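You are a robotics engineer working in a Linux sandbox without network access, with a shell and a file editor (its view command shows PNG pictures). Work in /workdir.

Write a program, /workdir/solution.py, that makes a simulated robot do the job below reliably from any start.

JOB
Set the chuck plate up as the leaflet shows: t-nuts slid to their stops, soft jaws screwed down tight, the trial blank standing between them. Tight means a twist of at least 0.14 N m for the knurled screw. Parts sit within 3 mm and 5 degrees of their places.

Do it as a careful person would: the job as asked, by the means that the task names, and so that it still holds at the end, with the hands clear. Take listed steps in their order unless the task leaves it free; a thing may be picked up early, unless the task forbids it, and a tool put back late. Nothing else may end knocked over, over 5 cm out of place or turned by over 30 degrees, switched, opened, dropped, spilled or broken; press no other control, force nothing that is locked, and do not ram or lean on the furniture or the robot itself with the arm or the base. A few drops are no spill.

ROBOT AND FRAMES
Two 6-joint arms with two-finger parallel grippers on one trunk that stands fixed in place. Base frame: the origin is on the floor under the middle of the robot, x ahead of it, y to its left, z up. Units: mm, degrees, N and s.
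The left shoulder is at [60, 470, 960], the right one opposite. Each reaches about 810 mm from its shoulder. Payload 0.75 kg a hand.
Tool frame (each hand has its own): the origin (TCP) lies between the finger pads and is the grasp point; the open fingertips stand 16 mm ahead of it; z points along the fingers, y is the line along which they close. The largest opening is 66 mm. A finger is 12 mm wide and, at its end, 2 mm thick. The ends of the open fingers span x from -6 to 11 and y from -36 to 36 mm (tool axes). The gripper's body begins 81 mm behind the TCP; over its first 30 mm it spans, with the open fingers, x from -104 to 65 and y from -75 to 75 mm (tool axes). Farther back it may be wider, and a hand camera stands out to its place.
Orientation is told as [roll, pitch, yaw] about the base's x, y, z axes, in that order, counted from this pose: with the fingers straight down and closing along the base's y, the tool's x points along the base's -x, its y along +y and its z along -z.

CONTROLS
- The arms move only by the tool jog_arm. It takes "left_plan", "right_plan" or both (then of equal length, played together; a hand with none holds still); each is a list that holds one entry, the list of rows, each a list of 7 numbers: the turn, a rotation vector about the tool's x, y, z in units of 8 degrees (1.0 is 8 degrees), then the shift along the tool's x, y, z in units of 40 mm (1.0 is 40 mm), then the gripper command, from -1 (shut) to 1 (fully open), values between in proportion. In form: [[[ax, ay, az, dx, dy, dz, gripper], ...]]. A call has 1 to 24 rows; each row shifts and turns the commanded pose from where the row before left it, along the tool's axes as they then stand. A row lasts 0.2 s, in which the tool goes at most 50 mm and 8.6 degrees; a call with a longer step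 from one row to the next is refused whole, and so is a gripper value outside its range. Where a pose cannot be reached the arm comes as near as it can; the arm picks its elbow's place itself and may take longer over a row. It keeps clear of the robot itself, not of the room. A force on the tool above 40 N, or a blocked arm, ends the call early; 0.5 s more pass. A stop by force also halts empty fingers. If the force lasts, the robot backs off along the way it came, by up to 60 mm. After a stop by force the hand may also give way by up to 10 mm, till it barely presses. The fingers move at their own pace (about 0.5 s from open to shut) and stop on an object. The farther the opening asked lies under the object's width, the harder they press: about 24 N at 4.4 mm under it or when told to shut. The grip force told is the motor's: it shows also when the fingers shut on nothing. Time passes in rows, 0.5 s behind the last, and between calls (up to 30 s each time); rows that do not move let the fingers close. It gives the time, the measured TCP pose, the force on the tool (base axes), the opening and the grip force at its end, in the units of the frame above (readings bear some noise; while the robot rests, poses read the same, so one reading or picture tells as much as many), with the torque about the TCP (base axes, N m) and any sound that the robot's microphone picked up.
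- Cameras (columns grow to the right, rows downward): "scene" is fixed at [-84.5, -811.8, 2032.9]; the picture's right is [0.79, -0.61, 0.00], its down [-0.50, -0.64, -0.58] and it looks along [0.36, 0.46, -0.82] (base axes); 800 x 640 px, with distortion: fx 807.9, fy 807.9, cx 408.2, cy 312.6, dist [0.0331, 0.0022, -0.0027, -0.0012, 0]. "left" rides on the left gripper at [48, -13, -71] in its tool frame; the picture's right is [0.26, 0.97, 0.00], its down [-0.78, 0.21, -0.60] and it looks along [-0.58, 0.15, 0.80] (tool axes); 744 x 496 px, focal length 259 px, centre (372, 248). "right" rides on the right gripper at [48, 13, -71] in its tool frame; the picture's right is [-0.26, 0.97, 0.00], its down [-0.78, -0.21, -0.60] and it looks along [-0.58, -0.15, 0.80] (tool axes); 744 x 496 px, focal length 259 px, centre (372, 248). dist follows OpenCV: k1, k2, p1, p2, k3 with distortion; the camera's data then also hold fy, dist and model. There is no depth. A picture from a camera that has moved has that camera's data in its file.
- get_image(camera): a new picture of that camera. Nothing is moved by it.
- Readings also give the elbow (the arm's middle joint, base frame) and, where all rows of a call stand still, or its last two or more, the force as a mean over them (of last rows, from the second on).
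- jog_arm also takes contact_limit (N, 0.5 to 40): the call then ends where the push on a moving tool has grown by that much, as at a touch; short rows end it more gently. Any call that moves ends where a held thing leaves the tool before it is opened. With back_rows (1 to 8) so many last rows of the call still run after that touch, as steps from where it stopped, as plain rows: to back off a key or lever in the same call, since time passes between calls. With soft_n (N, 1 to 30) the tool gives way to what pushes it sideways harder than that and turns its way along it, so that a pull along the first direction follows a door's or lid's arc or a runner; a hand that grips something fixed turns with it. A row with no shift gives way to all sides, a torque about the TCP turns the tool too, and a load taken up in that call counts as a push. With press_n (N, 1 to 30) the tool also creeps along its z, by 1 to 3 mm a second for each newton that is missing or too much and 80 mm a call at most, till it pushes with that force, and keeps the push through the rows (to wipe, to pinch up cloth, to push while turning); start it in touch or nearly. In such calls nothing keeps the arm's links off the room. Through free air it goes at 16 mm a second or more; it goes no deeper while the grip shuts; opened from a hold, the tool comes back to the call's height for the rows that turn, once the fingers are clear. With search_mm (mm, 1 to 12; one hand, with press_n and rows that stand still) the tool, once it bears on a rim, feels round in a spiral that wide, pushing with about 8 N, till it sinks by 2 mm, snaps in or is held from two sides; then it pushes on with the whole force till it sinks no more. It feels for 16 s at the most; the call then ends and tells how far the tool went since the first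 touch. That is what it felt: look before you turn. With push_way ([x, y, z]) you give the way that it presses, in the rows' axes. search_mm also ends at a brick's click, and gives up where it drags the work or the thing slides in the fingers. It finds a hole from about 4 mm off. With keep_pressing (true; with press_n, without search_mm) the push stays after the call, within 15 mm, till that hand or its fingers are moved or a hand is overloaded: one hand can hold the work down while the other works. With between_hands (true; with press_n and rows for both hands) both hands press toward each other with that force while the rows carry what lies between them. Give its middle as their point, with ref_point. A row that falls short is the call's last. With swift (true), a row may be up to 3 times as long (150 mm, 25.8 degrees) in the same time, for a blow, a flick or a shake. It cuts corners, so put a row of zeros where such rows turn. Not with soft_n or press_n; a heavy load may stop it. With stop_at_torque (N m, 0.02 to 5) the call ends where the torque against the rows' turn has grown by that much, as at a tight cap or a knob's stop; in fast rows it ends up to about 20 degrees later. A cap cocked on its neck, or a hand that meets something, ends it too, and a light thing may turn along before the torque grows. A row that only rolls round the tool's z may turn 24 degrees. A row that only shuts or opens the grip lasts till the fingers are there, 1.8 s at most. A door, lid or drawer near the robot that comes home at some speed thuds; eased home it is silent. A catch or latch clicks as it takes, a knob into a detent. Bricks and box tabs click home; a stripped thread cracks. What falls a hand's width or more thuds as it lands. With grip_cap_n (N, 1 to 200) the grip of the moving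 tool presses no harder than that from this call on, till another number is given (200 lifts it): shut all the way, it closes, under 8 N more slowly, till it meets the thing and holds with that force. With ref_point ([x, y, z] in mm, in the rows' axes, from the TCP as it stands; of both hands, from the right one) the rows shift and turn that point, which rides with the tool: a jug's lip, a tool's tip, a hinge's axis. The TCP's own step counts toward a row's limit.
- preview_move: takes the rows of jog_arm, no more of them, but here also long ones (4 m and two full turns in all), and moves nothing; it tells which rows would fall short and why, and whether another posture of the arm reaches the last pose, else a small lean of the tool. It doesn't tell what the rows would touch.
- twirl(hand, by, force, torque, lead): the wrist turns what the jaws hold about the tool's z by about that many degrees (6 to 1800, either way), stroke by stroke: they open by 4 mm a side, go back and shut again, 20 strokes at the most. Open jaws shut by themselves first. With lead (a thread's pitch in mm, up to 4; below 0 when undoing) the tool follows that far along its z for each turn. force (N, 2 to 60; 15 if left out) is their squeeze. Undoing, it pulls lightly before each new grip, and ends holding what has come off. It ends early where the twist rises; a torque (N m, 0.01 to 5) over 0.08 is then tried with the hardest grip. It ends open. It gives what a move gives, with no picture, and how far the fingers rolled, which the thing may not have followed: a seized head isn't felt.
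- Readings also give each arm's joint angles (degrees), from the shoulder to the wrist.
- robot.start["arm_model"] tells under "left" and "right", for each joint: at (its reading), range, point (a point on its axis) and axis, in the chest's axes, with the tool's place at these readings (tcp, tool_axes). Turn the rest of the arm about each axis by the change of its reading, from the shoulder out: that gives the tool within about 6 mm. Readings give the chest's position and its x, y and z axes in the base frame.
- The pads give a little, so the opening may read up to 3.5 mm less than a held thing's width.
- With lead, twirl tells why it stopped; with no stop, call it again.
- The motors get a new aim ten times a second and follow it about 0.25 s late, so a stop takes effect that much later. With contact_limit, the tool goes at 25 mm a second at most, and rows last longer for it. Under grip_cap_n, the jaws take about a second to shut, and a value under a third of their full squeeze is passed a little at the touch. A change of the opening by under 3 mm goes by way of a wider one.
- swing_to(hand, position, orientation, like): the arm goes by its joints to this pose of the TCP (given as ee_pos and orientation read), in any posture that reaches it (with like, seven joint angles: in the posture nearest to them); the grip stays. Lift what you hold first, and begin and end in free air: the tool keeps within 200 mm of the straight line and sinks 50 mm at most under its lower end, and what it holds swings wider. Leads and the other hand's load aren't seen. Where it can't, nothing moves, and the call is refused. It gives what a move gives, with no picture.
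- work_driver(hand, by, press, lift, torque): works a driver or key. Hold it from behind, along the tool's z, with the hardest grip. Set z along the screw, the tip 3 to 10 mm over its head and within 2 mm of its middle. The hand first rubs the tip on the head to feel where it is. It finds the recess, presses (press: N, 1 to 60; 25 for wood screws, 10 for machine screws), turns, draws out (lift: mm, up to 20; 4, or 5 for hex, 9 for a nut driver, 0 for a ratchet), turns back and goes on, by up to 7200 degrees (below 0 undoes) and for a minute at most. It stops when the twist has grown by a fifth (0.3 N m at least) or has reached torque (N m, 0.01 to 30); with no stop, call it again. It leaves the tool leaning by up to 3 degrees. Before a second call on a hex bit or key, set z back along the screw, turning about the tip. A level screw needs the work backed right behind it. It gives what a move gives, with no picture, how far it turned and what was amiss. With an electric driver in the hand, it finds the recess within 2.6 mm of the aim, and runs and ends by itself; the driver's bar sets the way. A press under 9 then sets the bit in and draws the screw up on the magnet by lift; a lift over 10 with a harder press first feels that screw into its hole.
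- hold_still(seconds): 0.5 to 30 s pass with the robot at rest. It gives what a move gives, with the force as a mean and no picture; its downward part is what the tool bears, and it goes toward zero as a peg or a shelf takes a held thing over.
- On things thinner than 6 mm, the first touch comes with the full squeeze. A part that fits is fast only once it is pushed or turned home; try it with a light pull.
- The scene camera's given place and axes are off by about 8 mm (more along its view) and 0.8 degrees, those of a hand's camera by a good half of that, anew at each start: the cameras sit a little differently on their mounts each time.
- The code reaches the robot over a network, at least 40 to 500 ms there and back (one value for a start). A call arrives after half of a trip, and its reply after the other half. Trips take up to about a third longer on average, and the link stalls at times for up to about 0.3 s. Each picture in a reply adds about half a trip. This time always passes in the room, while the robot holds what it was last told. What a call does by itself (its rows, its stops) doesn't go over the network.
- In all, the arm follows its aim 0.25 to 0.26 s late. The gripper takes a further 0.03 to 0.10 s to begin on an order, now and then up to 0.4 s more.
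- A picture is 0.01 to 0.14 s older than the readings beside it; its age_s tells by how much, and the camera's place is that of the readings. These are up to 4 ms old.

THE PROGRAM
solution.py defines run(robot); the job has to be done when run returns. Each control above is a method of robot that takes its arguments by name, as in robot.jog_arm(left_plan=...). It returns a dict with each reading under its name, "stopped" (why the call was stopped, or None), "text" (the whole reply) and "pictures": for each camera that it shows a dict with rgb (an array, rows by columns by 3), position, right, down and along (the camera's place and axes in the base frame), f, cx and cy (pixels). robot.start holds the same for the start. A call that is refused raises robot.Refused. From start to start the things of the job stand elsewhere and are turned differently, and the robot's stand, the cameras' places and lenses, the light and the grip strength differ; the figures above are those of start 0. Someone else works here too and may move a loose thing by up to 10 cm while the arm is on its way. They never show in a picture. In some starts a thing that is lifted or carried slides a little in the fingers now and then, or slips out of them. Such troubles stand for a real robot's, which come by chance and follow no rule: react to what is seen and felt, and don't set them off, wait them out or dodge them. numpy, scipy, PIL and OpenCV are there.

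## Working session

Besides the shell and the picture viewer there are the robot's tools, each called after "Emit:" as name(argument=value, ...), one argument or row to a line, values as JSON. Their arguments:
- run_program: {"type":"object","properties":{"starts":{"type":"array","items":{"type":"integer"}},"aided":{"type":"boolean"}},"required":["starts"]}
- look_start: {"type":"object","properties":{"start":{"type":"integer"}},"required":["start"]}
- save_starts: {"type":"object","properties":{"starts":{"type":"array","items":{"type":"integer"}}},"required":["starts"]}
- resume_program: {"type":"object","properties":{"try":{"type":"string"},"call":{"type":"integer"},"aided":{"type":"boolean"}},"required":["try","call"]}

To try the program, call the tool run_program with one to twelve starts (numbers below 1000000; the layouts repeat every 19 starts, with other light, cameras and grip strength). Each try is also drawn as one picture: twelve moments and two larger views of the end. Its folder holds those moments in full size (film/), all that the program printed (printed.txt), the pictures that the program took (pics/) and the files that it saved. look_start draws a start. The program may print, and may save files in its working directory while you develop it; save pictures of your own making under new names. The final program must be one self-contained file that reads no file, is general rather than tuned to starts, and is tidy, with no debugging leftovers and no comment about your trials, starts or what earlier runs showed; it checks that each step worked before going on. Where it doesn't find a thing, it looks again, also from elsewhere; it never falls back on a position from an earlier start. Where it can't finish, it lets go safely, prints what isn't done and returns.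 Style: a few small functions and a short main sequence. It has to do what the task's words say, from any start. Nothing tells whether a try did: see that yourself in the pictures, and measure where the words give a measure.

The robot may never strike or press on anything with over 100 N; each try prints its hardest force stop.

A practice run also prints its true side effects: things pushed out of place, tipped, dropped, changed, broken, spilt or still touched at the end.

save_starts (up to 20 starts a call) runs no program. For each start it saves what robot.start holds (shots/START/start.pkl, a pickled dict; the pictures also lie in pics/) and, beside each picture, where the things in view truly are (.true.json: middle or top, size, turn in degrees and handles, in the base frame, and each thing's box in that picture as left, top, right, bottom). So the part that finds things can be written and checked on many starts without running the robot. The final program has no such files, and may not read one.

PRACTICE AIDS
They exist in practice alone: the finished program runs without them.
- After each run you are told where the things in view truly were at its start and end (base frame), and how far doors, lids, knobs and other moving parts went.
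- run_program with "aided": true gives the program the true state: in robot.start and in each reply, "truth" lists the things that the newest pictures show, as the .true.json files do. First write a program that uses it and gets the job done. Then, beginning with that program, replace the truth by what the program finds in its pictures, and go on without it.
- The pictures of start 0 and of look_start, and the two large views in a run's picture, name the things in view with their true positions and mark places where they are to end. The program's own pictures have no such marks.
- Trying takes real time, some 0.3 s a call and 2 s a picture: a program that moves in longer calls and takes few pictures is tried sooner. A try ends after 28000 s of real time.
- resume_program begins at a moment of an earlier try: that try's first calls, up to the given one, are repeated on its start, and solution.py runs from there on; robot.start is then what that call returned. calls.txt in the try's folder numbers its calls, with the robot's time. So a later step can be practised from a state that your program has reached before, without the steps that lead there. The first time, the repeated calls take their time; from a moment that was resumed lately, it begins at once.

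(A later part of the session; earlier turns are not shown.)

```bash
cd /workdir; cat src/g_search.py src/h_plate.py
```

```text
# ---------------------------------------------------------------- searching for fallen parts

def snapshot(bench, arm, view, q):
    """A view that knows what may hide a fallen part, and its camera's pose."""
    camera = arm.camera_at(q)
    view.screens = [(thing.kind.shape, inverse(camera) @ thing.pose) for thing in bench.things()
                    if thing.kind is not BLOCK]
    view.up = camera[2, :3]
    return view, camera


def lying_places(bench, view, camera, around, radius):
    """Points near a pose, on the mat or on the plate, where the picture shows more than bare mat."""
    ticks = np.arange(-radius, radius, 3.0)
    grid = np.dstack(np.meshgrid(ticks, ticks)).reshape(-1, 2) + around[:2, 3]
    grid = grid[bench.inset(grid) > 0]
    places, mat = [], view.mat()
    for height in TABLE, FACE, RAIL, RAIL + JAW.height:
        points = layer(grid, height)
        if height > TABLE:
            points = points[np.linalg.norm(grid - bench.plate.pose[:2, 3], axis=1) < PLATE_RADIUS + 5]
            points = points[bench.distances(points - (0, 0, 3)) < 8]
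        cols, rows = view.pixels(apply(inverse(camera), points + (0, 0, 9))).astype(int).T
        pixels = rows.clip(0, mat.shape[0] - 1), cols.clip(0, mat.shape[1] - 1)
        points = points[view.clear[pixels] > mat[pixels]]
        places.append(points[bench.distances(points + (0, 0, 9)) > 3])
    return np.vstack(places)


def sunken_poses(bench, kind):
    """Poses in which a part sits in a hole or a slot."""
    if kind is NUT:
        return [bench.slot(number, radius) for number in range(3) for radius in np.arange(SEAT, MOUTH, 5)]
    seats = [seat(bench, kind, number) for number in range(3) if (kind, number) not in bench.fitted]
    if kind is SCREW:
        return seats + [shift(z=THREAD) @ pose for pose in seats] + [shift(z=4.5) @ block.pose for block in bench.blocks]
    return seats


def rough_poses(bench, view, camera, kind, around, radius):
    """Poses near a given one in which the part's outline lies best on the picture's edges."""
    places, maps, eye = lying_places(bench, view, camera, around, radius), view.edge_maps(), inverse(camera)
    tiles, found = np.unique((places - around[:3, 3] + 30) // (60, 60, 10), axis=0, return_inverse=True)[1].ravel(), []
    for tile, rest in itertools.product(np.unique(tiles), kind.rests):
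        points = places[tiles == tile]
        middle = points.mean(0)
        for yaw in range(0, max(kind.period, 1) if abs(rest.pose[2, 2]) > 0.9 else 360, 10):
            pose = turn(z=yaw) @ rest.pose
            scores = view.outline_scores(maps, kind.shape, eye @ shift(*middle) @ pose, (points - middle) @ eye[:3, :3].T)
            found.append((scores.max(), shift(*points[scores.argmax()]) @ pose))
    found.sort(key=lambda each: -each[0])
    return [pose for _, pose in found[:40]] + [pose for pose in sunken_poses(bench, kind) if apart(pose, around) < radius]


def hole_shows(view, kind, pose):
    """How clearly the hole in a part's top is seen, from 0 to 1; 1 where it cannot be seen."""
    inside, around = (apply(pose, layer(circle(radius, 12), kind.height)) for radius in (kind.hole / 2, kind.hole + 1.8))
    if not kind.hole or unit(inside[0]) @ pose[:3, 2] > -0.3 or not view.shows(inside).all():
        return 1.0
    inside, around = (np.median(view.sample(view.grey, view.pixels(points)[None])) for points in (inside, around))
    return np.clip((around - inside) / 0.2, 0, 1)


def refine(shots, kind, pose):
    """The pose that best fits all the pictures, and the mean share of the outline that fits."""
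    middle = Thing(kind, pose).middle()
    on_mat = apply(pose, kind.shape.corners)[:, 2].min() < TABLE + 2
    state, spread = np.zeros(6), np.diag((4, 4, 1.5, 3, 3, 8) if on_mat else (4, 4, 5, 10, 10, 8)) ** 2.0

    def placed(x):
        return middle @ twist(x) @ inverse(middle) @ pose
    for view, camera in shots:
        state, spread, score = fit_shape(view, kind.shape, lambda x: inverse(camera) @ placed(x), state, spread,
                                         reaches=(7, 5, 3, 2, 2))
        if score < 0.5:
            return pose, 0.0
    pose, scores, shares = placed(state), [], []
    for view, camera in shots:
        seen, score = fit_pose(view, kind.shape, inverse(camera) @ pose, (1.5, 1.5, 1.5, 0.7, 0.7, 0.7), reaches=(5, 3, 2, 2))
        scores.append(score * (0.7 + 0.3 * hole_shows(view, kind, seen)))
        shares.append(view.shows(apply(seen, view.outline(kind.shape, seen)[0])).mean())
    return pose, np.mean(scores) * min(1, 0.55 + max(shares))


def likely_poses(bench, shots, kind, around, radius):
    """Scores and poses, the best first, of a part that lies near a pose and is not yet entered."""
    found = [refine(shots, kind, pose) for pose in rough_poses(bench, *shots[0], kind, around, radius)]
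    others = [thing for thing in bench.things() if thing.kind is kind or thing in bench.loose]
    found = [(score, pose) for pose, score in found
             if score > 0.55 and bench.distances(apply(pose, (kind.shape.corners + kind.middle) / 2), others).min() > 1]
    return sorted(found, key=lambda each: -each[0])


def look_down(bench, arm, place, turn_by, back, height):
    """A view from that far behind a place, with the fingertips at that height or over what stands near."""
    height = max([height] + [thing.top() + 15 for thing in bench.things() if apart(thing.pose, place) < 140])
    pose = flat(*place[:2, 3], 0, heading_to(arm, place) + turn_by) @ tool_pose(-back, 0, height, 0)
    go(bench, arm, drawn_in(arm, pose))
    return arm.view()


def examine(bench, arm, thing):
    """Find out from two sides how a loose part lies; tells whether it is there."""
    middle = thing.middle()
    views = [(look_down(bench, arm, middle, side, 10, thing.top() + 40), arm.q) for side in (-45, 45)]
    bench.loose.remove(thing)
    found = likely_poses(bench, [snapshot(bench, arm, *each) for each in views], thing.kind, middle, 27)
    bench.loose.append(thing)
    _say('EXAMINE',thing.kind.name,[('%.2f'%s,Thing(thing.kind,p).middle()[:3,3].round(),p[2,:3].round(1)) for s,p in found[:1]+[f for f in found if f[1][2,:3]@found[0][1][2,:3]<.8][:1]],[(t['centre'],t['tilt']) for t in _R.truth if t['name'].endswith(thing.kind.name) and np.hypot(*(t['centre'][:2]-middle[:2,3]))<50])
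    if not found or found[0][0] < 0.65:
        return False
    thing.pose = found[0][1]
    if thing.stands():
        thing.pose = flat(*thing.pose[:2, 3], thing.kind.base, yaw_of(thing.pose))
    return True


def hunt(bench, arm, kind, shot, around, radius):
    """Examine the places where a snapshot seems to show a fallen part, and enter it if it is there."""
    bench.check_time()
    tried = []
    for score, pose in likely_poses(bench, [shot], kind, around, radius):
        thing = Thing(kind, pose)
        if score > 0.68 and len(tried) < 2 and all(apart(thing.middle(), each) > 25 for each in tried):
            _say('HUNT %.2f'%score,thing.middle()[:3,3],pose[2,:3])
            tried.append(thing.middle())
            bench.loose.append(thing)
            if examine(bench, arm, thing):
                return
            bench.loose.remove(thing)


def find_lost(bench):
    """Look for the parts that are not where they were thought to be, round where they were last."""
    while bench.lost:
        thing = bench.lost.pop()
        arm = min(bench.left, bench.right, key=lambda each: apart(thing.pose, each.shoulder) - 80 * each.side)
        arm.grip(66)
        for turn_by, back in (0, 30), (55, 80), (-55, 80), (0, -70):
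            if bench.lacks(thing.kind):
                view = look_down(bench, arm, thing.pose, turn_by, back, 890)
                read_shots(bench, arm, [(view, arm.q)])
            if bench.lacks(thing.kind):
                hunt(bench, arm, thing.kind, snapshot(bench, arm, view, arm.q), thing.pose, 150)


def search_table(bench, kind):
    """Survey half of the table again, for a part of a kind that stands or lies anywhere."""
    arm = min(bench.left, bench.right, key=lambda each: each.surveys)
    for view, q in survey(bench, arm):
        if bench.lacks(kind):
            shot = snapshot(bench, arm, view, q)
            hunt(bench, arm, kind, shot, shot[1] @ shift(0, -30, 260), 240)


# ---------------------------------------------------------------- bringing the plate within reach

RAIL_GRIP = 80, 15      # where the fingers take a rail, in the frame of its slot
GYRATION = 92.0         # how far from its middle the plate's friction acts


def plate_lookouts(bench, arm, pose):
    """Poses near the given one from which the camera sees the plate's rings, the best first."""
    rings, options = apply(bench.plate.pose, RINGS), []
    blockers = [(finger_shape(arm.gap), np.eye(4))] + ([(arm.thing.kind.shape, arm.hold)] if arm.thing else [])
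    tops = [thing.top() for thing in bench.fitted.values()]
    pose = shift(z=max(max(tops + [RAIL]) + 12 - arm.lowest(pose), 0)) @ pose
    for offset in itertools.product(range(-160, 161, 40), range(-160, 161, 40), (0, 30)):
        there = shift(*offset) @ pose
        if arm.overreach(there) > 0:
            continue
        camera = there @ arm.model.mount()
        local = apply(inverse(camera), rings)
        sharp = (abs(local[:, :2]) < local[:, 2:] * (1.35, 0.9)).all(1) & (np.linalg.norm(local, axis=1) < 230)
        sharp &= unit(camera[:3, 3] - rings)[:, 2] > 0.55
        for shape, at in ([(shape, there @ at) for shape, at in blockers]
                          + [(thing.kind.shape, thing.pose) for thing in bench.fitted.values()]):
            sharp &= ~shape.hides(apply(inverse(at), rings), (inverse(at) @ camera)[:3, 3])
        over_work = arm.thing is not None and apart(there, bench.plate.pose) < PLATE_RADIUS + 10
        options.append((sharp.sum() - np.linalg.norm(offset) / 45 - over_work, there))
    options.sort(key=lambda each: -each[0])
    return [there for _, there in options]


def measure_plate(bench, arm, pose, limit=15):
    """Measure the plate from near a pose of the tool, and the fitted parts with it."""
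    tried = []
    for there in plate_lookouts(bench, arm, pose):
        if len(tried) < 5 and all(np.linalg.norm(there - each) > 45 for each in tried):
            tried.append(there)
            go(bench, arm, there)
            view, before = arm.view(), bench.plate.pose
            for thing in bench.fitted.values():
                view.cover(thing.kind.shape, inverse(arm.camera) @ thing.pose)
            if track_plate(arm, view, bench.plate, min(limit * 2 ** (len(tried) - 1), 110)):
                for thing in bench.fitted.values():
                    thing.pose = bench.plate.pose @ inverse(before) @ thing.pose
                _say('plate',untwist(inverse(before)@bench.plate.pose)[[0,1,5]],'tries',len(tried),'from',(there-pose)[:3,3],bench.plate.pose[:2,3],'%.1f'%yaw_of(bench.plate.pose),[(t['centre'][:2],t['yaw']) for t in _R.truth if 'plate' in t['name']])
                return
    raise Trouble("the plate could not be measured")


def dragged(plate, point, step):
    """The plate's pose after a point on it has been dragged by a short step."""
    lever = (point - plate[:3, 3]) * LEVEL
    angle = np.degrees(np.cross(lever, step)[2] / (GYRATION ** 2 + lever @ lever))
    return shift(*point + step * LEVEL) @ turn(z=angle) @ shift(*-point) @ plate


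def pull_on(arm, plate, grip, aside):
    """The direction of a pull that is this angle off the line to the shoulder, and the plate's pose 5 mm on."""
    point = (plate @ grip @ TIPS)[:3, 3]
    way = apply(turn(z=aside), unit((arm.shoulder[:3, 3] - point) * LEVEL))
    lever = (point - plate[:3, 3]) * LEVEL
    return way, dragged(plate, point, 5 * (way + np.cross(np.cross(lever, way), lever) / GYRATION ** 2))


def rail_grip(arm, plate, number):
    """The tool's pose in the plate's frame on a slot's nearer rail, leaning only as far as reach demands."""
    slot = plate @ turn(z=120 * number)
    side = np.sign((inverse(slot) @ arm.shoulder)[1, 3])
    spot = slot @ shift(RAIL_GRIP[0], side * RAIL_GRIP[1])
    away = heading_to(arm, spot)
    lean = np.degrees(np.arcsin(np.clip((apart(spot, arm.shoulder) + 6 - REACH) / 215, 0, 1)))
    pose = flat(*spot[:2, 3], FACE + 3 + 0.22 * lean, away) @ turn(y=-lean) @ turn(z=wrap(yaw_of(spot) - away, 180))
    return inverse(plate) @ pose @ DOWN @ inverse(TIPS), lean


def farthest_seat(arm, plate):
    return max((plate @ turn(z=120 * number) @ shift(SEAT) for number in range(3)), key=lambda seat: apart(seat, arm.shoulder))


def in_the_way(things, plate):
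    """The things too close to the plate at a pose."""
    return {thing for thing in things if apart(thing.pose, plate) < PLATE_RADIUS + 9 + thing.kind.radius}


def in_front(things, plate):
    """The things too close to the mouths of its slots."""
    return {thing for thing in things for mouth in mouths(plate)
            if apart(thing.pose, mouth.pose) < mouth.kind.radius + thing.kind.radius}


def pulls_from(bench, plate):
    """The pulls on a rail that the plate allows at a pose: cost, slot, angle aside and the poses on the way."""
    for number, aside in itertools.product(range(3), (0, -17, 17)):
        grip, lean = rail_grip(bench.left, plate, number)
        poses = [plate]
        while lean < 30 and len(poses) < 24:
            way, after = pull_on(bench.left, poses[-1], grip, aside)
            inside = bench.inset(after[:2, 3])
            if abs(way @ (after @ turn(z=120 * number))[:3, 0]) > 0.64 or inside < 70 or in_the_way(bench.blocks, after):
                break
            poses = poses + [after]
            if len(poses) % 2 == 0:
                yield 1 + len(poses) / 30 + abs(aside) / 30 + (lean / 22) ** 3 + max(100 - inside, 0) / 30, number, aside, poses


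def plan_pulls(bench):
    """The easiest row of pulls that brings the plate within reach, and the loose parts to be cleared for it."""
    arm = bench.left
    screws = [thing for thing in bench.loose if thing.kind is SCREW]
    movable = [thing for thing in bench.loose if thing.kind is not SCREW]
    seat = farthest_seat(arm, bench.plate.pose)
    limit = apart(seat, arm.shoulder) - arm.overreach(tool_pose(*seat[:2, 3], 855, heading_to(arm, seat)))

    def excess(plate):
        return apart(farthest_seat(arm, plate), arm.shoulder) - limit

    plans, finished = [(0.0, [], bench.plate.pose, set())], []
    for _ in range(6):
        longer = []
        for cost, pulls, plate, cleared in plans:
            if excess(plate) < (-9 if pulls else -2) and not in_front(screws, plate):
                cleared = cleared | in_front(movable, plate)
                finished.append((cost + len(cleared), pulls, cleared))
                continue
            for more, number, aside, poses in pulls_from(bench, plate):
                swept = set().union(*(in_the_way(movable, pose) for pose in poses[1::2]))
                longer.append((cost + more, pulls + [(number, aside, poses)], poses[-1], cleared | swept))
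        plans = sorted(longer, key=lambda plan: plan[0] + len(plan[3]) + max(excess(plan[2]) + 9, 0) / 25)[:25]
    if not finished:
        raise Trouble("there is no way to bring the plate within reach")
    return min(finished, key=lambda plan: plan[0])[1:]


def pull_plate(bench, number, aside, distance):
    """Take a rail and draw the plate along, with no more force than it needs."""
    arm, plate = bench.left, bench.plate
    measure_plate(bench, arm, shift(z=40) @ plate.pose @ rail_grip(arm, plate.pose, number)[0])
    grip, start, force = rail_grip(arm, plate.pose, number)[0], plate.pose, 16.0
    arm.grip(27)
    go(bench, arm, drawn_in(arm, shift(z=30) @ start @ grip))
    arm.settle(shift(z=19) @ start @ grip, 1.2)
    arm.settle(start @ grip, 1.5)
    arm.grip(0)
    _say('rail gap',arm.gap,untwist(inverse(start@grip)@arm.pose),'lean',rail_grip(arm, plate.pose, number)[1])
    arm.watched, crept = None, 0.0
    while 9 < arm.gap < 25 and apart(plate.pose, start) < distance - 2 and force < 30 and crept < 4.5:
        way, after = pull_on(arm, plate.pose, grip, aside)
        arm.move(after @ grip, step=6, force=force * way + (0, 0, -4 - 1.5 * max(crept, 0)))
        crept = (arm.pose - start @ grip)[2, 3]
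        before, point = plate.pose, (plate.pose @ grip @ TIPS)[:3, 3]
        plate.pose = dragged(before, point, (arm.pose @ TIPS)[:3, 3] - point)
        force += np.clip(4 - apart(plate.pose, before), -2, 3)
        _say('pull %.1f next F %.0f gap %.1f z %.1f'%(apart(plate.pose,start),force,arm.gap,(arm.pose@TIPS)[2,3]),arm.force,untwist(inverse(plate.pose@grip)@arm.pose)[3:])
    release(arm, 11)
    arm.grip(66)


def bring_plate_near(bench):
    """Slide the plate until the left hand stands upright over all three screws, clearing its way first."""
    arm = bench.left
    for _ in range(16):
        bench.check_time()
        find_lost(bench)
        pulls, cleared = plan_pulls(bench)
        _say('PLAN',[(n,a,p[-1][:2,3].round()) for n,a,p in pulls],[(t.kind.name,t.pose[:2,3].round()) for t in cleared])
        if cleared:
            nearest = min(cleared, key=lambda thing: apart(thing.pose, bench.plate.pose))
            way = [Thing(PLATE, pose) for _, _, poses in pulls for pose in poses]
            relay(bench, nearest, lambda grip: True, way + (mouths(way[-1].pose) if way else []))
        elif pulls:
            number, aside, poses = pulls[0]
            pull_plate(bench, number, aside, apart(poses[0], poses[-1]))
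            measure_plate(bench, arm, tool_pose(*bench.plate.pose[:2, 3], 830, heading_to(arm, bench.plate.pose), 10), 35)
        else:
            return
    raise Trouble("the plate could not be brought within reach")
```

```bash
cd /workdir; cat src/i_fitting.py; cat dev/dbg.py dev/drop.py; cat dev/t9.py dev/t10.py dev/ed.py dev/replay.py
```

```text
# ---------------------------------------------------------------- fitting the parts

def seat(bench, kind, number):
    """Where a part belongs."""
    if kind is BLANK:
        return bench.slot(0, 0, RAIL)
    return bench.slot(number, SEAT, {NUT: FACE, JAW: RAIL, SCREW: RAIL + JAW.height - 29}[kind])


def entry(bench, kind, number):
    """Where a part is lined up before it goes to its seat."""
    if kind is NUT:
        return bench.slot(number, MOUTH, FACE + 4)
    return shift(z={JAW: 16, SCREW: 33, BLANK: 38}[kind]) @ seat(bench, kind, number)


def best_turn(bench, kind, number, grip):
    """The handiest of the turns about its own axis with which a part held so can go to its seat."""
    arm, options = bench.left, []
    for angle in range(0, 360, kind.period or 15):
        poses = [place(bench, kind, number) @ turn(z=angle) @ grip for place in (entry, seat)]
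        if all(arm.reaches(pose, kind) and bench.room(apply(pose, HAND_BODY)) > 8 for pose in poses):
            cost = abs(arm.model.joints_for(poses[0])[5]) + 4 * max(arm.overreach(poses[0]) + 30, 0)
            options.append((cost, angle))
    return turn(z=min(options)[1]) if options else None


def feed(arm, start, way, length, guided=0, press=(0, 0, 0)):
    """Feed the held part from a pose along a direction, in short steps until it is guided.

    Where it catches it is moved round in circles; a screw, which would tilt, is lifted and set on anew.
    """
    def tool(distance, aside=0):
        return shift(*(way * distance + aside)) @ start @ inverse(arm.hold)

    def progress():
        return (arm.pose @ arm.hold - start)[:3, 3] @ way

    across, catches, force = np.linalg.svd(way[None])[2][1:], 0, 0.0
    while catches < 4:
        before = progress()
        target = min(before + (3.5 if before < guided else 8), length + 2)
        arm.move(tool(target), step=3, force=force * way + press)
        _say('feed %.1f of %.1f (%.1f) F %.1f'%(progress(),target,length,force),(arm.pose@arm.hold-start)[:3,3]-way*progress(),arm.force)
        if progress() > length - 2.5:
            return True
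        if progress() > before + 1.2:
            continue
        if force < (1 if way[2] else 6):
            force += 2.0
            continue
        catches, force, target = catches + 1, 0.0 if way[2] else 2.0, progress()
        if arm.thing.kind is SCREW and target < guided:
            arm.settle(tool(target - 2.5), 0.6)
        else:
            ring = circle(0.8 + catches, 10) @ across
            arm.move(*[tool(target + 2.5, aside) for aside in ring], tool(target + 2.5), step=4, force=force * way)
    return False


def line_up(bench, kind, number):
    """Bring the held part to where it enters; gives that pose of the part."""
    arm = bench.left
    spin = best_turn(bench, kind, number, inverse(arm.hold))
    if spin is None:
        raise Trouble(f"the {kind.name} is held so that it cannot reach its place")
    measure_plate(bench, arm, entry(bench, kind, number) @ spin @ inverse(arm.hold))
    start = entry(bench, kind, number) @ spin
    go(bench, arm, drawn_in(arm, shift(z=10) @ start @ inverse(arm.hold)))
    view = arm.view()
    if kind is SCREW:
        jaw = bench.fitted[JAW, number]
        pose, score = fit_pose(view, JAW.shape, inverse(arm.camera) @ jaw.pose, (2, 1, 0.3, 0.2, 0.2, 1))
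        _say('jaw',untwist(inverse(jaw.pose)@arm.camera@pose),score)
        if score > 0.6:
            start[:2, 3] = (arm.camera @ pose)[:2, 3]
    arm.settle(start @ inverse(arm.hold))
    _say('lined up',(arm.pose@arm.hold-start)[:3,3])
    return start


def nudge_inward(bench, number):
    """Push what the left hand grips along its slot until the nut is at its stop."""
    arm, inward = bench.left, -bench.slot(number)[:3, 0]
    for _ in range(4):
        before = arm.pose
        arm.move(shift(*2 * inward) @ before, step=1, force=6 * inward)
        _say('nudge',(arm.pose - before)[:3, 3] @ inward,arm.force)
        if (arm.pose - before)[:3, 3] @ inward < 1.5:
            break


def slide_home(bench, number):
    arm, inward = bench.left, -bench.slot(number)[:3, 0]
    inside = arm.pose @ arm.hold
    return feed(arm, inside, inward, (bench.slot(number) - inside)[:3, 3] @ inward)


def slide_nut(bench, number, start):
    """Set the nut on the plate's face and slide it into its slot; if it sticks, draw it out again."""
    arm, inward = bench.left, -bench.slot(number)[:3, 0]
    start = shift(*2 * inward + (0, 0, -4)) @ start
    arm.move(shift(z=-2) @ start @ inverse(arm.hold), step=2)
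    if feed(arm, shift(z=-1.5) @ start, inward, 16, 7) and slide_home(bench, number):
        return True
    inside = arm.pose @ arm.hold
    if not feed(arm, inside, -inward, (inside - start)[:3, 3] @ inward + 5):
        raise Trouble("the t-nut is stuck in its slot")
    return False


def lower(bench, kind, number, start):
    depth = (start - seat(bench, kind, number))[2, 3] - (THREAD if kind is SCREW else 0)
    return feed(bench.left, start, np.array([0, 0, -1.0]), depth, 9)


def in_slot(bench, thing, pose):
    """Whether the part, at that pose, is a nut with its flange under the rails."""
    places = [(inverse(bench.slot(number, 0)) @ pose)[:3, 3] for number in range(3)]
    return thing.kind is NUT and pose[2, 2] > 0.97 and any(0 < x < MOUTH - 3 and abs(y) < 5 and z < 5 for x, y, z in places)


def insert(bench, kind, number):
    """Bring the held part to its seat."""
    arm = bench.left
    if in_slot(bench, arm.thing, arm.pose @ arm.hold) and slide_home(bench, number):
        return
    for _ in range(2):
        if in_slot(bench, arm.thing, arm.pose @ arm.hold):
            break
        start = line_up(bench, kind, number)
        if slide_nut(bench, number, start) if kind is NUT else lower(bench, kind, number, start):
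            return
        _say('NOT IN')
        arm.move(start @ inverse(arm.hold), step=6)
    raise Trouble(f"the {kind.name} does not go in")


def is_seated(bench, kind, number, pose):
    """Whether a part at that pose is in its seat; a screw may still have to be turned in."""
    off = inverse(seat(bench, kind, number)) @ pose
    return (np.hypot(*off[:2, 3]) < 3 and -3 < off[2, 3] < 3 + THREAD * (kind is SCREW) and off[2, 2] > 0.99
            and (not kind.period or abs(wrap(yaw_of(off), kind.period)) < 4))


def fit(bench, kind, number):
    """Take a part of a kind and leave it in its seat."""
    def suits(grip):
        return best_turn(bench, kind, number, grip) is not None

    arm = bench.left
    bench.check_time()
    find_lost(bench)
    for thing in bench.loose:
        if thing.kind is kind and is_seated(bench, kind, number, thing.pose):
            bench.loose.remove(thing)
            bench.fitted[kind, number] = thing
            return
    started = [thing for thing in bench.loose if in_slot(bench, thing, thing.pose)]
    if not started:
        fetch(bench, kind, suits)
    elif not pick(bench, arm, started[0], suits):
        raise Trouble("the t-nut cannot be gripped in its slot")
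    insert(bench, kind, number)
    if kind in (NUT, JAW):
        nudge_inward(bench, number)
    _say('FIT',kind.name,number)
    arm.thing.pose = shift(z=THREAD * (kind is SCREW)) @ seat(bench, kind, number)
    bench.fitted[kind, number] = arm.thing
    release(arm, arm.width)


def confirm(bench, kind, number):
    """See that a fitted part is in its seat, from up to three sides; if not, count it as lost."""
    arm, thing = bench.left, bench.fitted[kind, number]
    for side in 0, -45, 45:
        near = not side and apart(arm.pose, thing.pose) < 30
        view = arm.view() if near else look_down(bench, arm, thing.pose, side, 0, thing.top() + 25)
        view, camera = snapshot(bench, arm, view, arm.q)
        seen, score = fit_pose(view, kind.shape, inverse(camera) @ thing.pose, (2, 2, 1.5, 1, 1, 2), reaches=(7, 4, 3, 2, 2))
        _say('INSPECT',kind.name,untwist(inverse(thing.pose) @ camera @ seen),'%.2f'%score)
        if score > 0.55 and is_seated(bench, kind, number, camera @ seen):
            if kind is SCREW:
                thing.pose[:2, 3] = (camera @ seen)[:2, 3]
            return
    bench.lost.append(bench.fitted.pop((kind, number)))
    raise Trouble(f"the {kind.name} is not in its seat")


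# ---------------------------------------------------------------- tightening

def grip_head(bench, number, roll, press=0):
    """Grip a fitted screw's head anew with the wrist at a given roll, the fingertips pressing on the jaw if asked."""
    arm, screw = bench.left, bench.fitted[SCREW, number].pose

    def over_jaw(height):
        return flat(*screw[:2, 3], RAIL + JAW.height + height + TIPS[2, 3], yaw_of(arm.pose @ DOWN)) @ DOWN @ shift(-1.2)
    arm.grip(30)
    arm.resync()
    arm.move(over_jaw(13.5), step=8)
    arm.roll(roll - arm.q[5])
    arm.settle(over_jaw(5), 1.2)
    if press:
        arm.move(over_jaw(-1.5), step=2, force=(0, 0, -press))
    arm.grip(0)
    if abs(arm.gap - HEAD[0]) > 3.5:
        raise Trouble("the fingers missed the screw's head")


def run_in(bench, number):
    """One stroke on a screw; tells whether it met resistance."""
    arm = bench.left
    grip_head(bench, number, -155)
    arm.move(shift(z=-1) @ arm.pose)
    try:
        arm.roll(310, 13.5, stop_at_torque=0.1)
    except Stopped:
        return True
    finally:
        _say('stroke q5 %.0f'%arm.q[5],arm.torque,arm.gap,(arm.pose@TIPS-bench.fitted[SCREW,number].pose)[:3,3]-(0,0,29),arm.reply['stopped'])
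    return False


def wring(arm, peaks):
    """Turn a screw slowly until the pads have slipped on its knurls that often; gives the twist that it has borne."""
    start, torques = arm.pose, []
    while len(torques) < 20 and apart(arm.pose, start) < 3 and sum(torque > TIGHT for torque in torques) < peaks:
        arm.roll(6, 3.1)
        torques.append(arm.torque)
    _R.get_image(camera='left')
    _say('wring',torques,(arm.pose-start)[:3,3],'%.1f'%((arm.pose@TIPS)[2,3]-816),arm.force,[(t['centre'],t['yaw']) for t in _R.truth if 'knurled' in t['name'] and np.hypot(*(t['centre'][:2]-start[:2,3]))<30])
    return np.mean(sorted(torques)[-3:]) - WRIST_FRICTION


def tighten(bench, number):
    """Screw a jaw down, with its nut at the stop."""
    arm = bench.left
    for _ in range(10):
        if not run_in(bench, number):
            continue
        grip_head(bench, number, 0)
        arm.roll(-60, 12)
        nudge_inward(bench, number)
        arm.move(arm.pose)
        bench.fitted[SCREW, number].pose[:2, 3] = seat(bench, SCREW, number)[:2, 3]
        if wring(arm, 2) < TIGHT / 2:
            continue
        twists = []
        for _ in range(2):
            grip_head(bench, number, -70, press=4)
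            twists.append(wring(arm, 7))
        if max(twists) >= TIGHT:
            release(arm, 14)
            bench.fitted[SCREW, number].pose = seat(bench, SCREW, number)
            return
    raise Trouble("the screw does not become tight")


# ---------------------------------------------------------------- the job

def take_stock(bench):
    """Find the plate and the parts; where some are missing, look again from other places."""
    if bench.plate is None:
        survey(bench, bench.left)
    for arm in bench.right, bench.left, bench.right:
        if len(bench.loose) < len(PARTS) or not arm.surveys:
            survey(bench, arm)
    for t in bench.things(): _say(t.kind.name,t.pose[:3,3],'%.0f'%yaw_of(t.pose))


def place(bench, kind, number):
    """Have a part in its seat, with the one that it sits on."""
    if (kind, number) not in bench.fitted:
        if kind in (JAW, SCREW):
            place(bench, NUT if kind is JAW else JAW, number)
        fit(bench, kind, number)
    confirm(bench, kind, number)


def set_part(bench, kind, number):
    place(bench, kind, number)
    if kind is SCREW:
        tighten(bench, number)


def recover(bench):
    """After a mishap: empty and lift both hands, and note what they have lost or left in a slot."""
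    for arm in bench.left, bench.right:
        thing = arm.thing
        if thing and (arm.has_lost() or in_slot(bench, thing, arm.pose @ arm.hold)):
            thing.pose, arm.thing = arm.pose @ arm.hold, None
            _say('DROPPED',thing.kind.name,thing.pose[:3,3])
            bench.lost.append(thing)
        if arm.thing:
            put_down(bench, arm, lambda grip: True)
        elif arm.lowest(arm.pose) < 845:
            release(arm, arm.gap)


def withdraw(bench):
    """Leave the work with empty hands."""
    recover(bench)
    park(bench.left)
    park(bench.right)


def persist(bench, step, *arguments):
    """Do a step, starting it again after each mishap."""
    for attempt in range(12):
        try:
            if attempt:
                recover(bench)
            return step(bench, *arguments)
        except Trouble as trouble:
            _say('TROUBLE',trouble)
            last = trouble
    raise last


PARTS = [(kind, number) for kind in (NUT, JAW, SCREW) for number in range(3)] + [(BLANK, 0)]


def run(robot):
    bench, to_do = Bench(robot), list(PARTS)
    try:
        persist(bench, take_stock)
        persist(bench, bring_plate_near)
        while to_do:
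            persist(bench, set_part, *to_do[0])
            to_do.pop(0)
    except (Trouble, OutOfTime) as trouble:
        print(f"Gave up: {trouble}. Not done:", ", ".join(f"{kind.name} {number + 1}" for kind, number in to_do))
    try:
        persist(bench, withdraw)
    except Trouble as trouble:
        print(f"The hands are not clear: {trouble}.")




# ======== development wrapper ========
import pickle as _pk, traceback as _tb, time as _time
_LOG=[]; _TRUTH={}
class _Rec:
    def __init__(s,r): s.r=r; s.start=r.start; s.Refused=r.Refused; s.n=0; s.t=0; s.npic=0; s.truth=r.start.get('truth',[]); s.last=r.start
    def __getattr__(s,k):
        f=getattr(s.r,k)
        def call(**kw):
            if _time.time()-_T0>_WALL: raise RuntimeError('wall clock')
            rep=f(**kw); s.n+=1; s.t=rep.get('time',s.t)
            d=dict(rep)
            if d.get('pictures'):
                s.npic+=1
                d['pictures']={c:{**p,'rgb':cv2.imencode('.png',p['rgb'])[1].tobytes()} for c,p in d['pictures'].items()}
                s.truth=rep.get('truth',[])
            else: s.last=rep
            _LOG.append((k,kw,d)); return rep
        return call
def _say(*a):
    _OUT.append('[%d %.0fs] '%(_R.n,_R.t)+' '.join(str(x) for x in a))
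_OUT=[]; _T0=_time.time(); _WALL=45*60
_run=run
def run(robot):
    global _R
    np.set_printoptions(suppress=True,linewidth=200,precision=2)
    _R=_Rec(robot)
    try: _run(_R)
    except Exception: _OUT.append(_tb.format_exc()); print(_tb.format_exc()[-600:])
    _pk.dump((dict(robot.start),_LOG),open('log.pkl','wb')); open('notes.txt','w').write('\n'.join(_OUT)+'\n')

# ======== practice: the hand lets a part go ========
import random as _rnd
_send=Arm.send; _carry=carry; _D={'armed':None}
def _letgo(self):
    t=self.thing; _D['armed']=None; p=self.pose@self.hold
    _say('LETGO',t.kind.name,p[:3,3],'r %.0f'%apart(p,_B.plate.pose))
    self.opening=min(self.gap+8,66); self.thing=None
    _send(self,[self.aim]*3); self.opening=0
    if _D.get('back') is not None: self.opening=min(self.gap,66); self.move(shift(z=30)@self.pose); self.move(shift(z=30)@_D.pop('back')); self.opening=0
    _send(self,[self.aim]*3); self.thing=t
    raise Stopped('let go')
def _drop_send(self, aims, **o):
    t=self.thing
    if t is not None and self.opening==0 and _D['armed']=='plate' and self.name=='left' and len(aims)>4:
        for k,a in enumerate(aims):
            p=self.model.hand(joints(a))@self.hold
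            if apart(p,_B.plate.pose)<_D['r'] and apply(p,t.kind.shape.corners)[:,2].min()>FACE+5:
                _send(self,aims[:k+1],**o); _letgo(self)
    return _send(self,aims,**o)
Arm.send=_drop_send
def carry(bench,arm,goal):
    if _D['armed']=='tilt' and arm.name=='left':
        p=shift(z=60 if arm.thing.kind is SCREW else 40)@arm.pose; arm.move(drawn_in(arm,p))
        for th in bench.things():
            if th.kind is BLOCK and apart(th.pose,p)<70: p=shift(-70)@p
        p=drawn_in(arm,p); arm.move(p)
        for _ in range(200):
            a=_rng.uniform(0,6.3); q=p@turn(50*np.cos(a),50*np.sin(a))
            if arm.reaches(q) and bench.room(apply(q,HAND_BODY))>10: arm.move(q); _D['back']=p; break
        _letgo(arm)
    _carry(bench,arm,goal)
def tighten(bench,number): pass
def run(robot):
    global _B,_rng,PATIENCE
    _rng=_rnd.Random(int(sum(robot.start['right_ee_pos'])*10)+_SEED); _B=bench=Bench(robot)
    persist(bench,take_stock); persist(bench,bring_plate_near)
    for part in _PARTS:
        _D.update(armed=_rng.choice(['plate','tilt']),r=_rng.uniform(80,135)); PATIENCE=bench.left.reply['time']+480; _say('=====',part[0].name,_D)
        try: persist(bench,set_part,*part); _say('DONE',part[0].name)
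        except (Trouble,OutOfTime) as e: _say('FAILED',part[0].name,e); bench.lost.clear(); recover(bench); bench.lost.clear()
_SEED=0; _PARTS=[(NUT,0),(JAW,0),(SCREW,0),(BLANK,0)]
from lib import *
def load(run,n):
    st,L=pickle.load(open(f'/workdir/runs/{run}/log.pkl','rb')); d=pickle.load(open(f'/workdir/v/{run}_{n}.pkl','rb'))
    class R: start=st
    b=Bench(R); K={k.name:k for k in (NUT,JAW,SCREW,BLANK)}
    b.mat=d['mat']; b.plate=Thing(PLATE,d['plate']); b.loose=[Thing(K[k],p) for k,p in d['loose']]; b.blocks=[Thing(BLOCK,p) for p in d['blocks']]
    b.fitted={(K[k],i):Thing(K[k],p) for (k,i),p in d['fitted'].items()}; b.back=d['plate'][0,3]+200
    for a in b.left,b.right: a.model.state,a.model.spread,_=d['models'][a.name]
    def view(i):
        (h,p),=L[i-1][2]['pictures'].items(); p=dict(p); p['rgb']=cv2.imdecode(np.frombuffer(p['rgb'],np.uint8),1); a=b.left if h=='left' else b.right
        q=joints(inverse(a.shoulder)@camera_pose(p)@inverse(a.model.nominal_mount)); v=View(p); v.cover(finger_shape(66),inverse(a.model.mount())); v.rgb=p['rgb']
        return a,v,q
    return b,view
def brief(k,f):
    out=[]
    for s,p in f:
        if all(apart(Thing(k,p).middle(),Thing(k,o).middle())>20 or p[2,:3]@o[2,:3]<.8 for _,o in out): out.append((s,p))
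    return [('%.2f'%s,Thing(k,p).middle()[:3,3].round().tolist(),p[2,:3].round(1).tolist()) for s,p in out[:4]]
if __name__=='__main__':
    b,view=load('024_start16',349)
    t=time.time(); sh=snapshot(b,*view(349)); print(brief(JAW,likely_poses(b,[sh],JAW,shift(286,-3,780),150)),time.time()-t)
    for pair in (351,353),(357,359):
        t=time.time(); shots=[snapshot(b,*view(i)) for i in pair]; f=likely_poses(b,shots,JAW,shift(309,41,756),27); print(brief(JAW,f),time.time()-t)
    th=Thing(JAW,f[0][1]); b.loose.append(th)
    print([best_grip(b,a,th,leads_to(JAW,2))[0] for a in (b.left,b.right)])
    t=time.time(); print([(round(m),w.round(1)) for m,s,w in shoves(b,b.left,th)],time.time()-t)
    b,view=load('024_start10',330)
    for i in 330,332,334:
        t=time.time(); a,v,q=view(i); n=len(b.loose); read_shots(b,a,[(v,q)]); print(i,[(t.kind.name,t.pose[:2,3]) for t in b.loose[n:]],time.time()-t); del b.loose[n:]
        print(brief(JAW,likely_poses(b,[snapshot(b,a,v,q)],JAW,shift(346,-53,740),150)),time.time()-t)
    for s,e in ((362,421),(293,27)),((300,-50),(520,180)),((414,400),(414,10)): print(way_round(b,np.array(s,float),np.array(e,float),148).round().tolist())
from t9 import *
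def show(v,cam,kind,pose,k=3):
    seen,score=fit_pose(v,kind.shape,inverse(cam)@pose,(0.7,0.7,0.7,.3,.3,.3),reaches=(2,)); M=v.edges(kind.shape,seen,2)
    uv=v.pixels(apply(seen,M.points)); c=uv.mean(0).astype(int); box=[c[0]-75,c[1]-75,c[0]+75,c[1]+75]
    im=np.ascontiguousarray(crop(v.rgb[...,::-1],*box,k,.8,0))
    for P,w,px in zip(uv,M.weight/M.weight.max(),M.pixels):
        cv2.circle(im,tuple(((P-box[:2]+.5)*k).astype(int).tolist()),2,(0,255,0) if w>.3 and np.linalg.norm(P-px)<1 else (0,0,255),-1)
    cv2.putText(im,'%.2f'%score,(5,25),0,.8,(0,255,255),2); return im
if __name__=='__main__':
    b,view=load('024_start16',349)
    shots=[snapshot(b,*view(i)) for i in (351,353)]; f=likely_poses(b,shots,JAW,shift(309,41,756),27); ims=[]
    for up in (0,1,0),(0,0,1),(0,0,-1):
        p=[p for s,p in f if p[2,:3]@up>.9][0]; ims.append([show(v,c,JAW,p) for v,c in shots])
    mont([i[0] for i in ims]+[i[1] for i in ims],3,'/workdir/v/m.jpg')
def sub(p,a,b):
    p='/workdir/src/'+p; s=open(p).read(); assert s.count(a)==1,(p,s.count(a),a); open(p,'w').write(s.replace(a,b))
def between(p,a,b,new):
    p='/workdir/src/'+p; s=open(p).read(); i=s.index(a); j=s.index(b,i+1) if b else len(s); open(p,'w').write(s[:i]+new+s[j:])
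# replay.py SRC RUN call... : pickles the bench before these calls
import sys,glob,pickle,copy
for f in sorted(glob.glob(f'/workdir/{sys.argv[1]}/*.py')): exec(compile(open(f).read(),f,'exec'))
st,L=pickle.load(open(f'/workdir/runs/{sys.argv[2]}/log.pkl','rb')); at=[int(a) for a in sys.argv[3:]]
def _say(*a): pass
class Rb:
    start=st; n=0; truth=[]
    def __getattr__(s,k):
        def call(**kw):
            K,_,rep=L[s.n]; assert K==k,(s.n,K,k); s.n+=1; rep=dict(rep)
            if s.n in at:
                d=dict(mat=B.mat,plate=B.plate.pose,loose=[(t.kind.name,t.pose) for t in B.loose],blocks=[t.pose for t in B.blocks],fitted={(k.name,n):t.pose for (k,n),t in B.fitted.items()},
                   models={a.name:(a.model.state,a.model.spread,a.gap) for a in (B.left,B.right)})
                pickle.dump(d,open(f'/workdir/v/{sys.argv[2]}_{s.n}.pkl','wb'))
                if s.n==max(at): sys.exit()
            if rep.get('pictures'): rep['pictures']={c:{**p,'rgb':cv2.imdecode(np.frombuffer(p['rgb'],np.uint8),1)} for c,p in rep['pictures'].items()}
            return rep
        return call
_i=Bench.__init__
def bi(s,r):
    global B; B=s; _i(s,r)
Bench.__init__=bi
_R=Rb(); run(_R)
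```

```bash
cd /workdir/dev; cat n.sh; for r in 025_start13 025_start6; do echo == $r; W=220 ./n.sh $r 'feed|hold|nudge|track|INSPECT|lined|pull ' 0 | head -90; done
```

```text
#!/bin/bash
# notes of a run, filtered: n.sh RUN [egrep -v pattern] [from-call]
awk -v from=${3:-0} '{n=substr($1,2)+0; if ($0 ~ /^\[/ && n>=from) print}' /workdir/runs/$1/notes.txt | egrep -v "${2:-xxxx}" | cut -c1-${W:-170} | sed 's/  */ /g'
== 025_start13
[50 93s] plate [462.26 100.07 766. ] -42
[50 93s] screw [515.62 395.62 744.5 ] 0
[50 93s] t-nut [377.74 382.28 740. ] 76
[50 93s] t-nut [341.47 443.14 740. ] 165
[50 93s] screw [471.14 305.48 744.5 ] 0
[50 93s] screw [494. 350.57 744.5 ] -0
[50 93s] t-nut [321.65 381.51 740. ] 162
[50 93s] soft jaw [ 394.03 -104.16 740. ] 169
[50 93s] soft jaw [ 469.37 -270.86 740. ] 147
[50 93s] soft jaw [ 395.8 -172.27 740. ] 178
[50 93s] blank [ 492.02 -108.36 740. ] -1
[50 93s] block [515.62 395.62 740. ] 0
[50 93s] block [471.14 305.48 740. ] 0
[50 93s] block [494. 350.57 740. ] 0
[50 93s] PLAN [(1, 17, array([420., 116.]))] []
[53 109s] plate [ 0.34 0.34 -0.12] tries 1 from [-40. -40. 0.] [462.73 100.09] -42.1 [([461.0, 103.0], -42.0)]
[59 118s] rail gap 13.4 [ 0.7 -2.69 1.22 0.59 0.26 0.09] lean 0.0
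[78 148s] plate [ 4.35 -1.42 0.02] tries 1 from [-40. 0. 0.] [427.16 118.9 ] -22.5 [([425.0, 121.0], -22.0)]
[78 148s] PLAN [] []
[78 148s] ===== t-nut {'armed': 'plate', 'r': 96.59112028201694}
[80 152s] found t-nut [318.85 382.39 740. ] 161.8 off 2.9 0.2
[82 155s] found t-nut [318.91 382.27 740. ] 161.7 off 0.1 -0.0
[86 161s] at grip [-0.7 -0.13 0.43 -0.11 -0.18 0.05]
[87 162s] gap 17.6 18
[90 170s] LETGO t-nut [405.56 214.15 795.34] r 98
[92 173s] TROUBLE let go
[92 173s] DROPPED t-nut [406.92 212.9 796.15]
[98 183s] HUNT 0.83 [482.27 89.11 779.94] [-0.06 0.92 -0.38]
[102 198s] EXAMINE t-nut [] []
[102 198s] HUNT 0.70 [420.69 197.7 782.64] [ 0.04 0.94 -0.33]
[106 210s] EXAMINE t-nut [] []
[110 228s] HUNT 0.69 [371.37 80.61 775.72] [-0.06 -0.62 0.78]
[114 244s] EXAMINE t-nut [] []
[114 244s] HUNT 0.69 [406.9 217.46 796.03] [ 0.05 0.99 -0.14]
[118 255s] EXAMINE t-nut [] []
[122 273s] found t-nut [339.59 443.55 740. ] 164.6 off 1.9 -0.5
[124 276s] found t-nut [339.64 443.77 740. ] 164.7 off 0.2 0.0
[128 282s] at grip [ 0.35 -0.42 0.07 0.06 0.03 -0.2 ]
[129 283s] gap 17.6 18
[134 295s] plate [ 1.63 -0.5 -0.05] tries 1 from [-80. 40. 24.] [428.47 117.82] -22.5 [([425.0, 121.0], -22.0)]
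[151 322s] FIT t-nut 0
[155 327s] DONE t-nut
[155 327s] ===== soft jaw {'armed': 'tilt', 'r': 97.31806434799051}
[161 340s] found soft jaw [ 394.19 -104.84 740. ] 168.8 off 0.7 0.0
[163 342s] found soft jaw [ 394.38 -104.8 740. ] 168.8 off 0.2 0.0
[170 353s] at grip [ 0.33 0.17 0.81 -0.14 0.05 -0.2 ]
[171 354s] gap 34.7 35
[175 358s] spot [311.39 -51.07 740. ] [0. 0. 1.] [0. 0. 1.] 0
[177 362s] down [ 1.18 0.74 -0.74]
[185 378s] found soft jaw [311.88 -47.45 740. ] 168.2 off 3.6 -0.4
[187 380s] found soft jaw [311.59 -47.35 740. ] 168.2 off 0.3 0.0
[195 392s] at grip [ 0.77 -0.08 -0.24 -0.23 0.14 0.08]
[196 394s] gap 34.7 35
[200 401s] LETGO soft jaw [307.83 -72.15 791.6 ] r 225
[204 408s] TROUBLE let go
[204 408s] DROPPED soft jaw [310.82 -47.93 809.5 ]
[214 426s] found soft jaw [317.13 -57.27 740. ] -171.3 off 1.6 -0.1
[216 428s] found soft jaw [316.73 -56.96 740. ] -171.3 off 0.5 0.0
[222 437s] at grip [-0.08 0.38 0.82 -0.06 0. 0.01]
[223 439s] gap 34.7 35
[229 453s] plate [-0.12 0.13 -0.19] tries 1 from [-40. 0. 8.] [428.41 117.98] -22.7 [([425.0, 121.0], -22.0)]
[241 471s] FIT soft jaw 0
[245 475s] DONE soft jaw
[245 475s] ===== screw {'armed': 'tilt', 'r': 121.21111228641189}
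[249 486s] found screw [492.58 352.43 744.5 ] 3.4 off 2.3 3.7
[251 489s] found screw [492.6 352.4 744.5] 2.8 off 0.0 -0.6
[254 494s] at grip [ 0.08 0.67 -0.67 0. 0.19 -0.02]
[255 495s] gap 17.1 19
[259 503s] LETGO screw [321.19 363.44 823.66] r 268
[263 510s] TROUBLE let go
[263 510s] DROPPED screw [352.83 351.92 834.71]
[268 518s] HUNT 0.84 [421.27 318.98 760.28] [-0.02 0. -1. ]
[272 530s] EXAMINE screw [('0.81', array([423., 319., 759.]), array([ 0., 0., -1.]))] [([419.0, 322.0, 760.0], 180), ([467.0, 311.0, 765.0], 0)]
[272 530s] TROUBLE the screw lies where the fingers cannot get at it
[278 552s] HUNT 0.79 [421.89 319.47 760.31] [-0.01 0. -1. ]
[282 563s] EXAMINE screw [('0.79', array([423., 319., 759.]), array([ 0., 0., -1.]))] [([419.0, 322.0, 760.0], 180), ([467.0, 311.0, 765.0], 0)]
[282 563s] TROUBLE the screw lies where the fingers cannot get at it
[288 584s] HUNT 0.78 [421.98 319.25 760.25] [-0.01 -0. -1. ]
[292 595s] EXAMINE screw [('0.81', array([423., 319., 759.]), array([ 0., 0., -1.]))] [([419.0, 322.0, 760.0], 180), ([467.0, 311.0, 765.0], 0)]
[292 595s] TROUBLE the screw lies where the fingers cannot get at it
[298 617s] HUNT 0.80 [421.65 319.4 760.3 ] [-0.01 0. -1. ]
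[302 628s] EXAMINE screw [('0.81', array([423., 319., 759.]), array([ 0., 0., -1.]))] [([419.0, 322.0, 760.0], 180), ([467.0, 311.0, 765.0], 0)]
[302 628s] TROUBLE the screw lies where the fingers cannot get at it
[308 649s] HUNT 0.77 [421.82 319.31 760.32] [-0.01 0. -1. ]
[312 661s] EXAMINE screw [('0.81', array([423., 319., 758.]), array([ 0., 0., -1.]))] [([419.0, 322.0, 760.0], 180), ([467.0, 311.0, 765.0], 0)]
[312 661s] TROUBLE the screw lies where the fingers cannot get at it
[318 682s] HUNT 0.77 [422.36 319.41 760.26] [ 0. 0. -1.]
[322 693s] EXAMINE screw [('0.80', array([423., 319., 759.]), array([ 0., 0., -1.]))] [([419.0, 322.0, 760.0], 180), ([467.0, 311.0, 765.0], 0)]
[322 693s] TROUBLE the screw lies where the fingers cannot get at it
[328 714s] HUNT 0.77 [421.84 319.25 760.4 ] [-0.01 0. -1. ]
== 025_start6
[50 88s] plate [492.56 54.1 766. ] 37
[50 88s] screw [494.42 408.23 744.5 ] -0
[50 88s] t-nut [351.79 424.21 740. ] 144
[50 88s] t-nut [347.82 264.31 740. ] 169
[50 88s] t-nut [429.17 237.69 740. ] 26
[50 88s] screw [469.51 365.18 744.5 ] -0
[50 88s] screw [444.83 321.68 744.5 ] -0
[50 88s] soft jaw [ 363.44 -142.8 740. ] -169
[50 88s] blank [ 486.11 -153.32 740. ] 0
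[50 88s] soft jaw [ 499.34 -233.87 740. ] 161
[50 88s] soft jaw [ 388.88 -238.12 740. ] -179
[50 88s] block [494.42 408.23 740. ] 0
[50 88s] block [469.51 365.18 740. ] 0
[50 88s] block [444.83 321.68 740. ] 0
[50 88s] PLAN [(0, 17, array([386., 99.]))] []
[53 101s] plate [-0. -0.67 -0.1 ] tries 1 from [-80. -80. 30.] [492.96 53.56] 37.2 [([503.0, 58.0], 37.0)]
[62 114s] rail gap 14.0 [ 0.25 0.75 0.86 -0.42 0.08 0.17] lean 4.2304315993509585
[99 172s] plate [ 0.51 -0.87 -0.2 ] tries 1 from [-40. 0. 0.] [385.88 100.59] 98.1 [([396.0, 104.0], 98.0)]
[99 172s] PLAN [] []
[99 172s] ===== t-nut {'armed': 'plate', 'r': 120.24955503252656}
[101 176s] found t-nut [348.36 264.01 740. ] 169.3 off 0.6 0.2
[103 178s] found t-nut [348.52 263.98 740. ] 169.3 off 0.2 -0.0
[106 183s] at grip [ 0.01 -0.33 -1.19 0.17 -0.33 -0.08]
[107 184s] gap 17.6 18
[110 188s] LETGO t-nut [353.01 223.16 793.69] r 127
[112 191s] TROUBLE let go
[112 191s] DROPPED t-nut [354.22 221.8 794.54]
[120 201s] found t-nut [353.37 223.68 740. ] 145.7 off 0.4 1.9
[122 204s] found t-nut [353.34 223.54 740. ] 145.3 off 0.1 -0.4
[125 208s] at grip [-0.58 0.39 0.71 0.02 -0.22 0.25]
[126 209s] gap 17.6 18
[130 215s] plate [ 0.94 -0.3 0.09] tries 1 from [ 0. -80. 24.] [386.04 101.57] 98.2 [([396.0, 104.0], 98.0)]
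[148 241s] FIT t-nut 0
[152 246s] DONE t-nut
[152 246s] ===== soft jaw {'armed': 'tilt', 'r': 112.1819412482678}
[157 254s] found soft jaw [ 364.11 -141.61 740. ] -169.4 off 1.4 -0.1
[159 256s] found soft jaw [ 364.12 -141.7 740. ] -169.5 off 0.1 -0.1
[163 262s] at grip [ 0.27 -0.48 0.25 0.08 -0.05 0. ]
[164 263s] gap 34.7 35
[168 267s] spot [347.36 -75.24 740. ] [0. 0. 1.] [0. 0. 1.] 0
[170 271s] down [ 0.89 1.79 -0.04]
[178 286s] found soft jaw [ 328.87 -125.99 740. ] 171.5 off 54.0 0.9
[183 297s] found soft jaw [ 329.94 -139.74 740. ] 170.0 off 13.8 -1.5
[186 300s] found soft jaw [ 329.99 -139.67 740. ] 169.9 off 0.1 -0.0
[192 308s] at grip [-0.62 -0.03 0.3 -0.21 -0.12 0.13]
[193 309s] gap 34.7 35
[197 313s] spot [347.37 -75.18 740. ] [0. 0. 1.] [0. 0. 1.] 0
[199 317s] down [-0.08 0.37 -0.35]
[206 331s] found soft jaw [343.5 -73.93 740. ] 170.5 off 4.1 0.5
[208 333s] found soft jaw [343.28 -74.05 740. ] 170.4 off 0.2 -0.1
[215 342s] at grip [ 0.3 0.23 0.06 0.08 -0. -0.01]
[216 344s] gap 34.7 35
[220 350s] LETGO soft jaw [367.3 -71.72 786.17] r 174
[224 356s] TROUBLE let go
[224 356s] DROPPED soft jaw [343.46 -74.37 811.74]
[238 380s] found soft jaw [389.28 -63.99 740. ] -166.2 off 5.0 -0.0
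[240 382s] found soft jaw [389.19 -63.79 740. ] -166.2 off 0.2 -0.0
[243 387s] at grip [ 0.4 -0.27 0.33 0.14 0.11 0.12]
[244 388s] gap 34.7 35
[248 392s] spot [347.33 -75.49 740. ] [0. 0. 1.] [0. 0. 1.] 0
[250 396s] down [-0.98 0.73 -0.24]
[257 409s] found soft jaw [341.58 -74.71 740. ] 173.7 off 5.8 -0.1
[259 411s] found soft jaw [341.41 -74.83 740. ] 173.7 off 0.2 0.0
[266 420s] at grip [-2.88 -2.32 -5.27 0.69 -0.45 -0.08]
[267 422s] gap 34.7 35
[275 438s] plate [-13.56 20.73 -3.37] tries 2 from [ 0. -40. 38.] [367.44 85.2 ] 94.8 [([396.0, 104.0], 98.0)]
[287 455s] FIT soft jaw 0
[291 459s] DONE soft jaw
[291 459s] ===== screw {'armed': 'plate', 'r': 105.86661484199027}
[295 468s] found screw [466.49 343.75 744.5 ] -2.3 off 21.6 -2.2
[298 474s] found screw [466.59 343.71 744.5 ] -1.8 off 0.1 0.5
[303 481s] at grip [-0.91 -0.1 0.28 0.03 0.16 0.12]
[304 482s] gap 17.3 19
[307 488s] LETGO screw [393.24 182.02 831.14] r 100
[309 492s] TROUBLE let go
[309 492s] DROPPED screw [393.49 181.39 831.23]
[314 496s] HUNT 0.85 [394.04 181.41 781.9 ] [-0.01 -0. 1. ]
[318 508s] EXAMINE screw [('0.88', array([393., 182., 785.]), array([-0. , -0.1, 1. ])), ('0.57', array([394., 181., 785.]), array([-0. , -0.1, -1. ]))] [([415.0, 204.0, 786.0], 0)]
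[322 519s] EXAMINE screw [('0.87', array([393., 182., 785.]), array([-0., -0., 1.]))] [([415.0, 204.0, 786.0], 0)]
[329 533s] at grip [ 0.24 0.52 0.04 -0.12 0.15 -0.16]
[330 534s] gap 17.1 19
[334 542s] plate [-0.56 0.24 -0.05] tries 1 from [ 0. -40. 8.] [367.26 84.62] 94.7 [([396.0, 104.0], 98.0)]
[336 545s] jaw [-0.42 -0.65 0.06 0.01 -0.04 -0.25] 0.8565962889516818
[345 558s] FIT screw 0
[349 562s] DONE screw
[349 562s] ===== blank {'armed': 'plate', 'r': 132.85003102485595}
[353 575s] found blank [ 487.01 -153.62 740. ] 0.9 off 0.9 0.6
[355 577s] found blank [ 486.98 -153.58 740. ] 1.7 off 0.1 0.8
[362 586s] at grip [-2.7 0.27 -4.39 0.04 -0.75 -0.01]
[363 587s] gap 49.3 50
```

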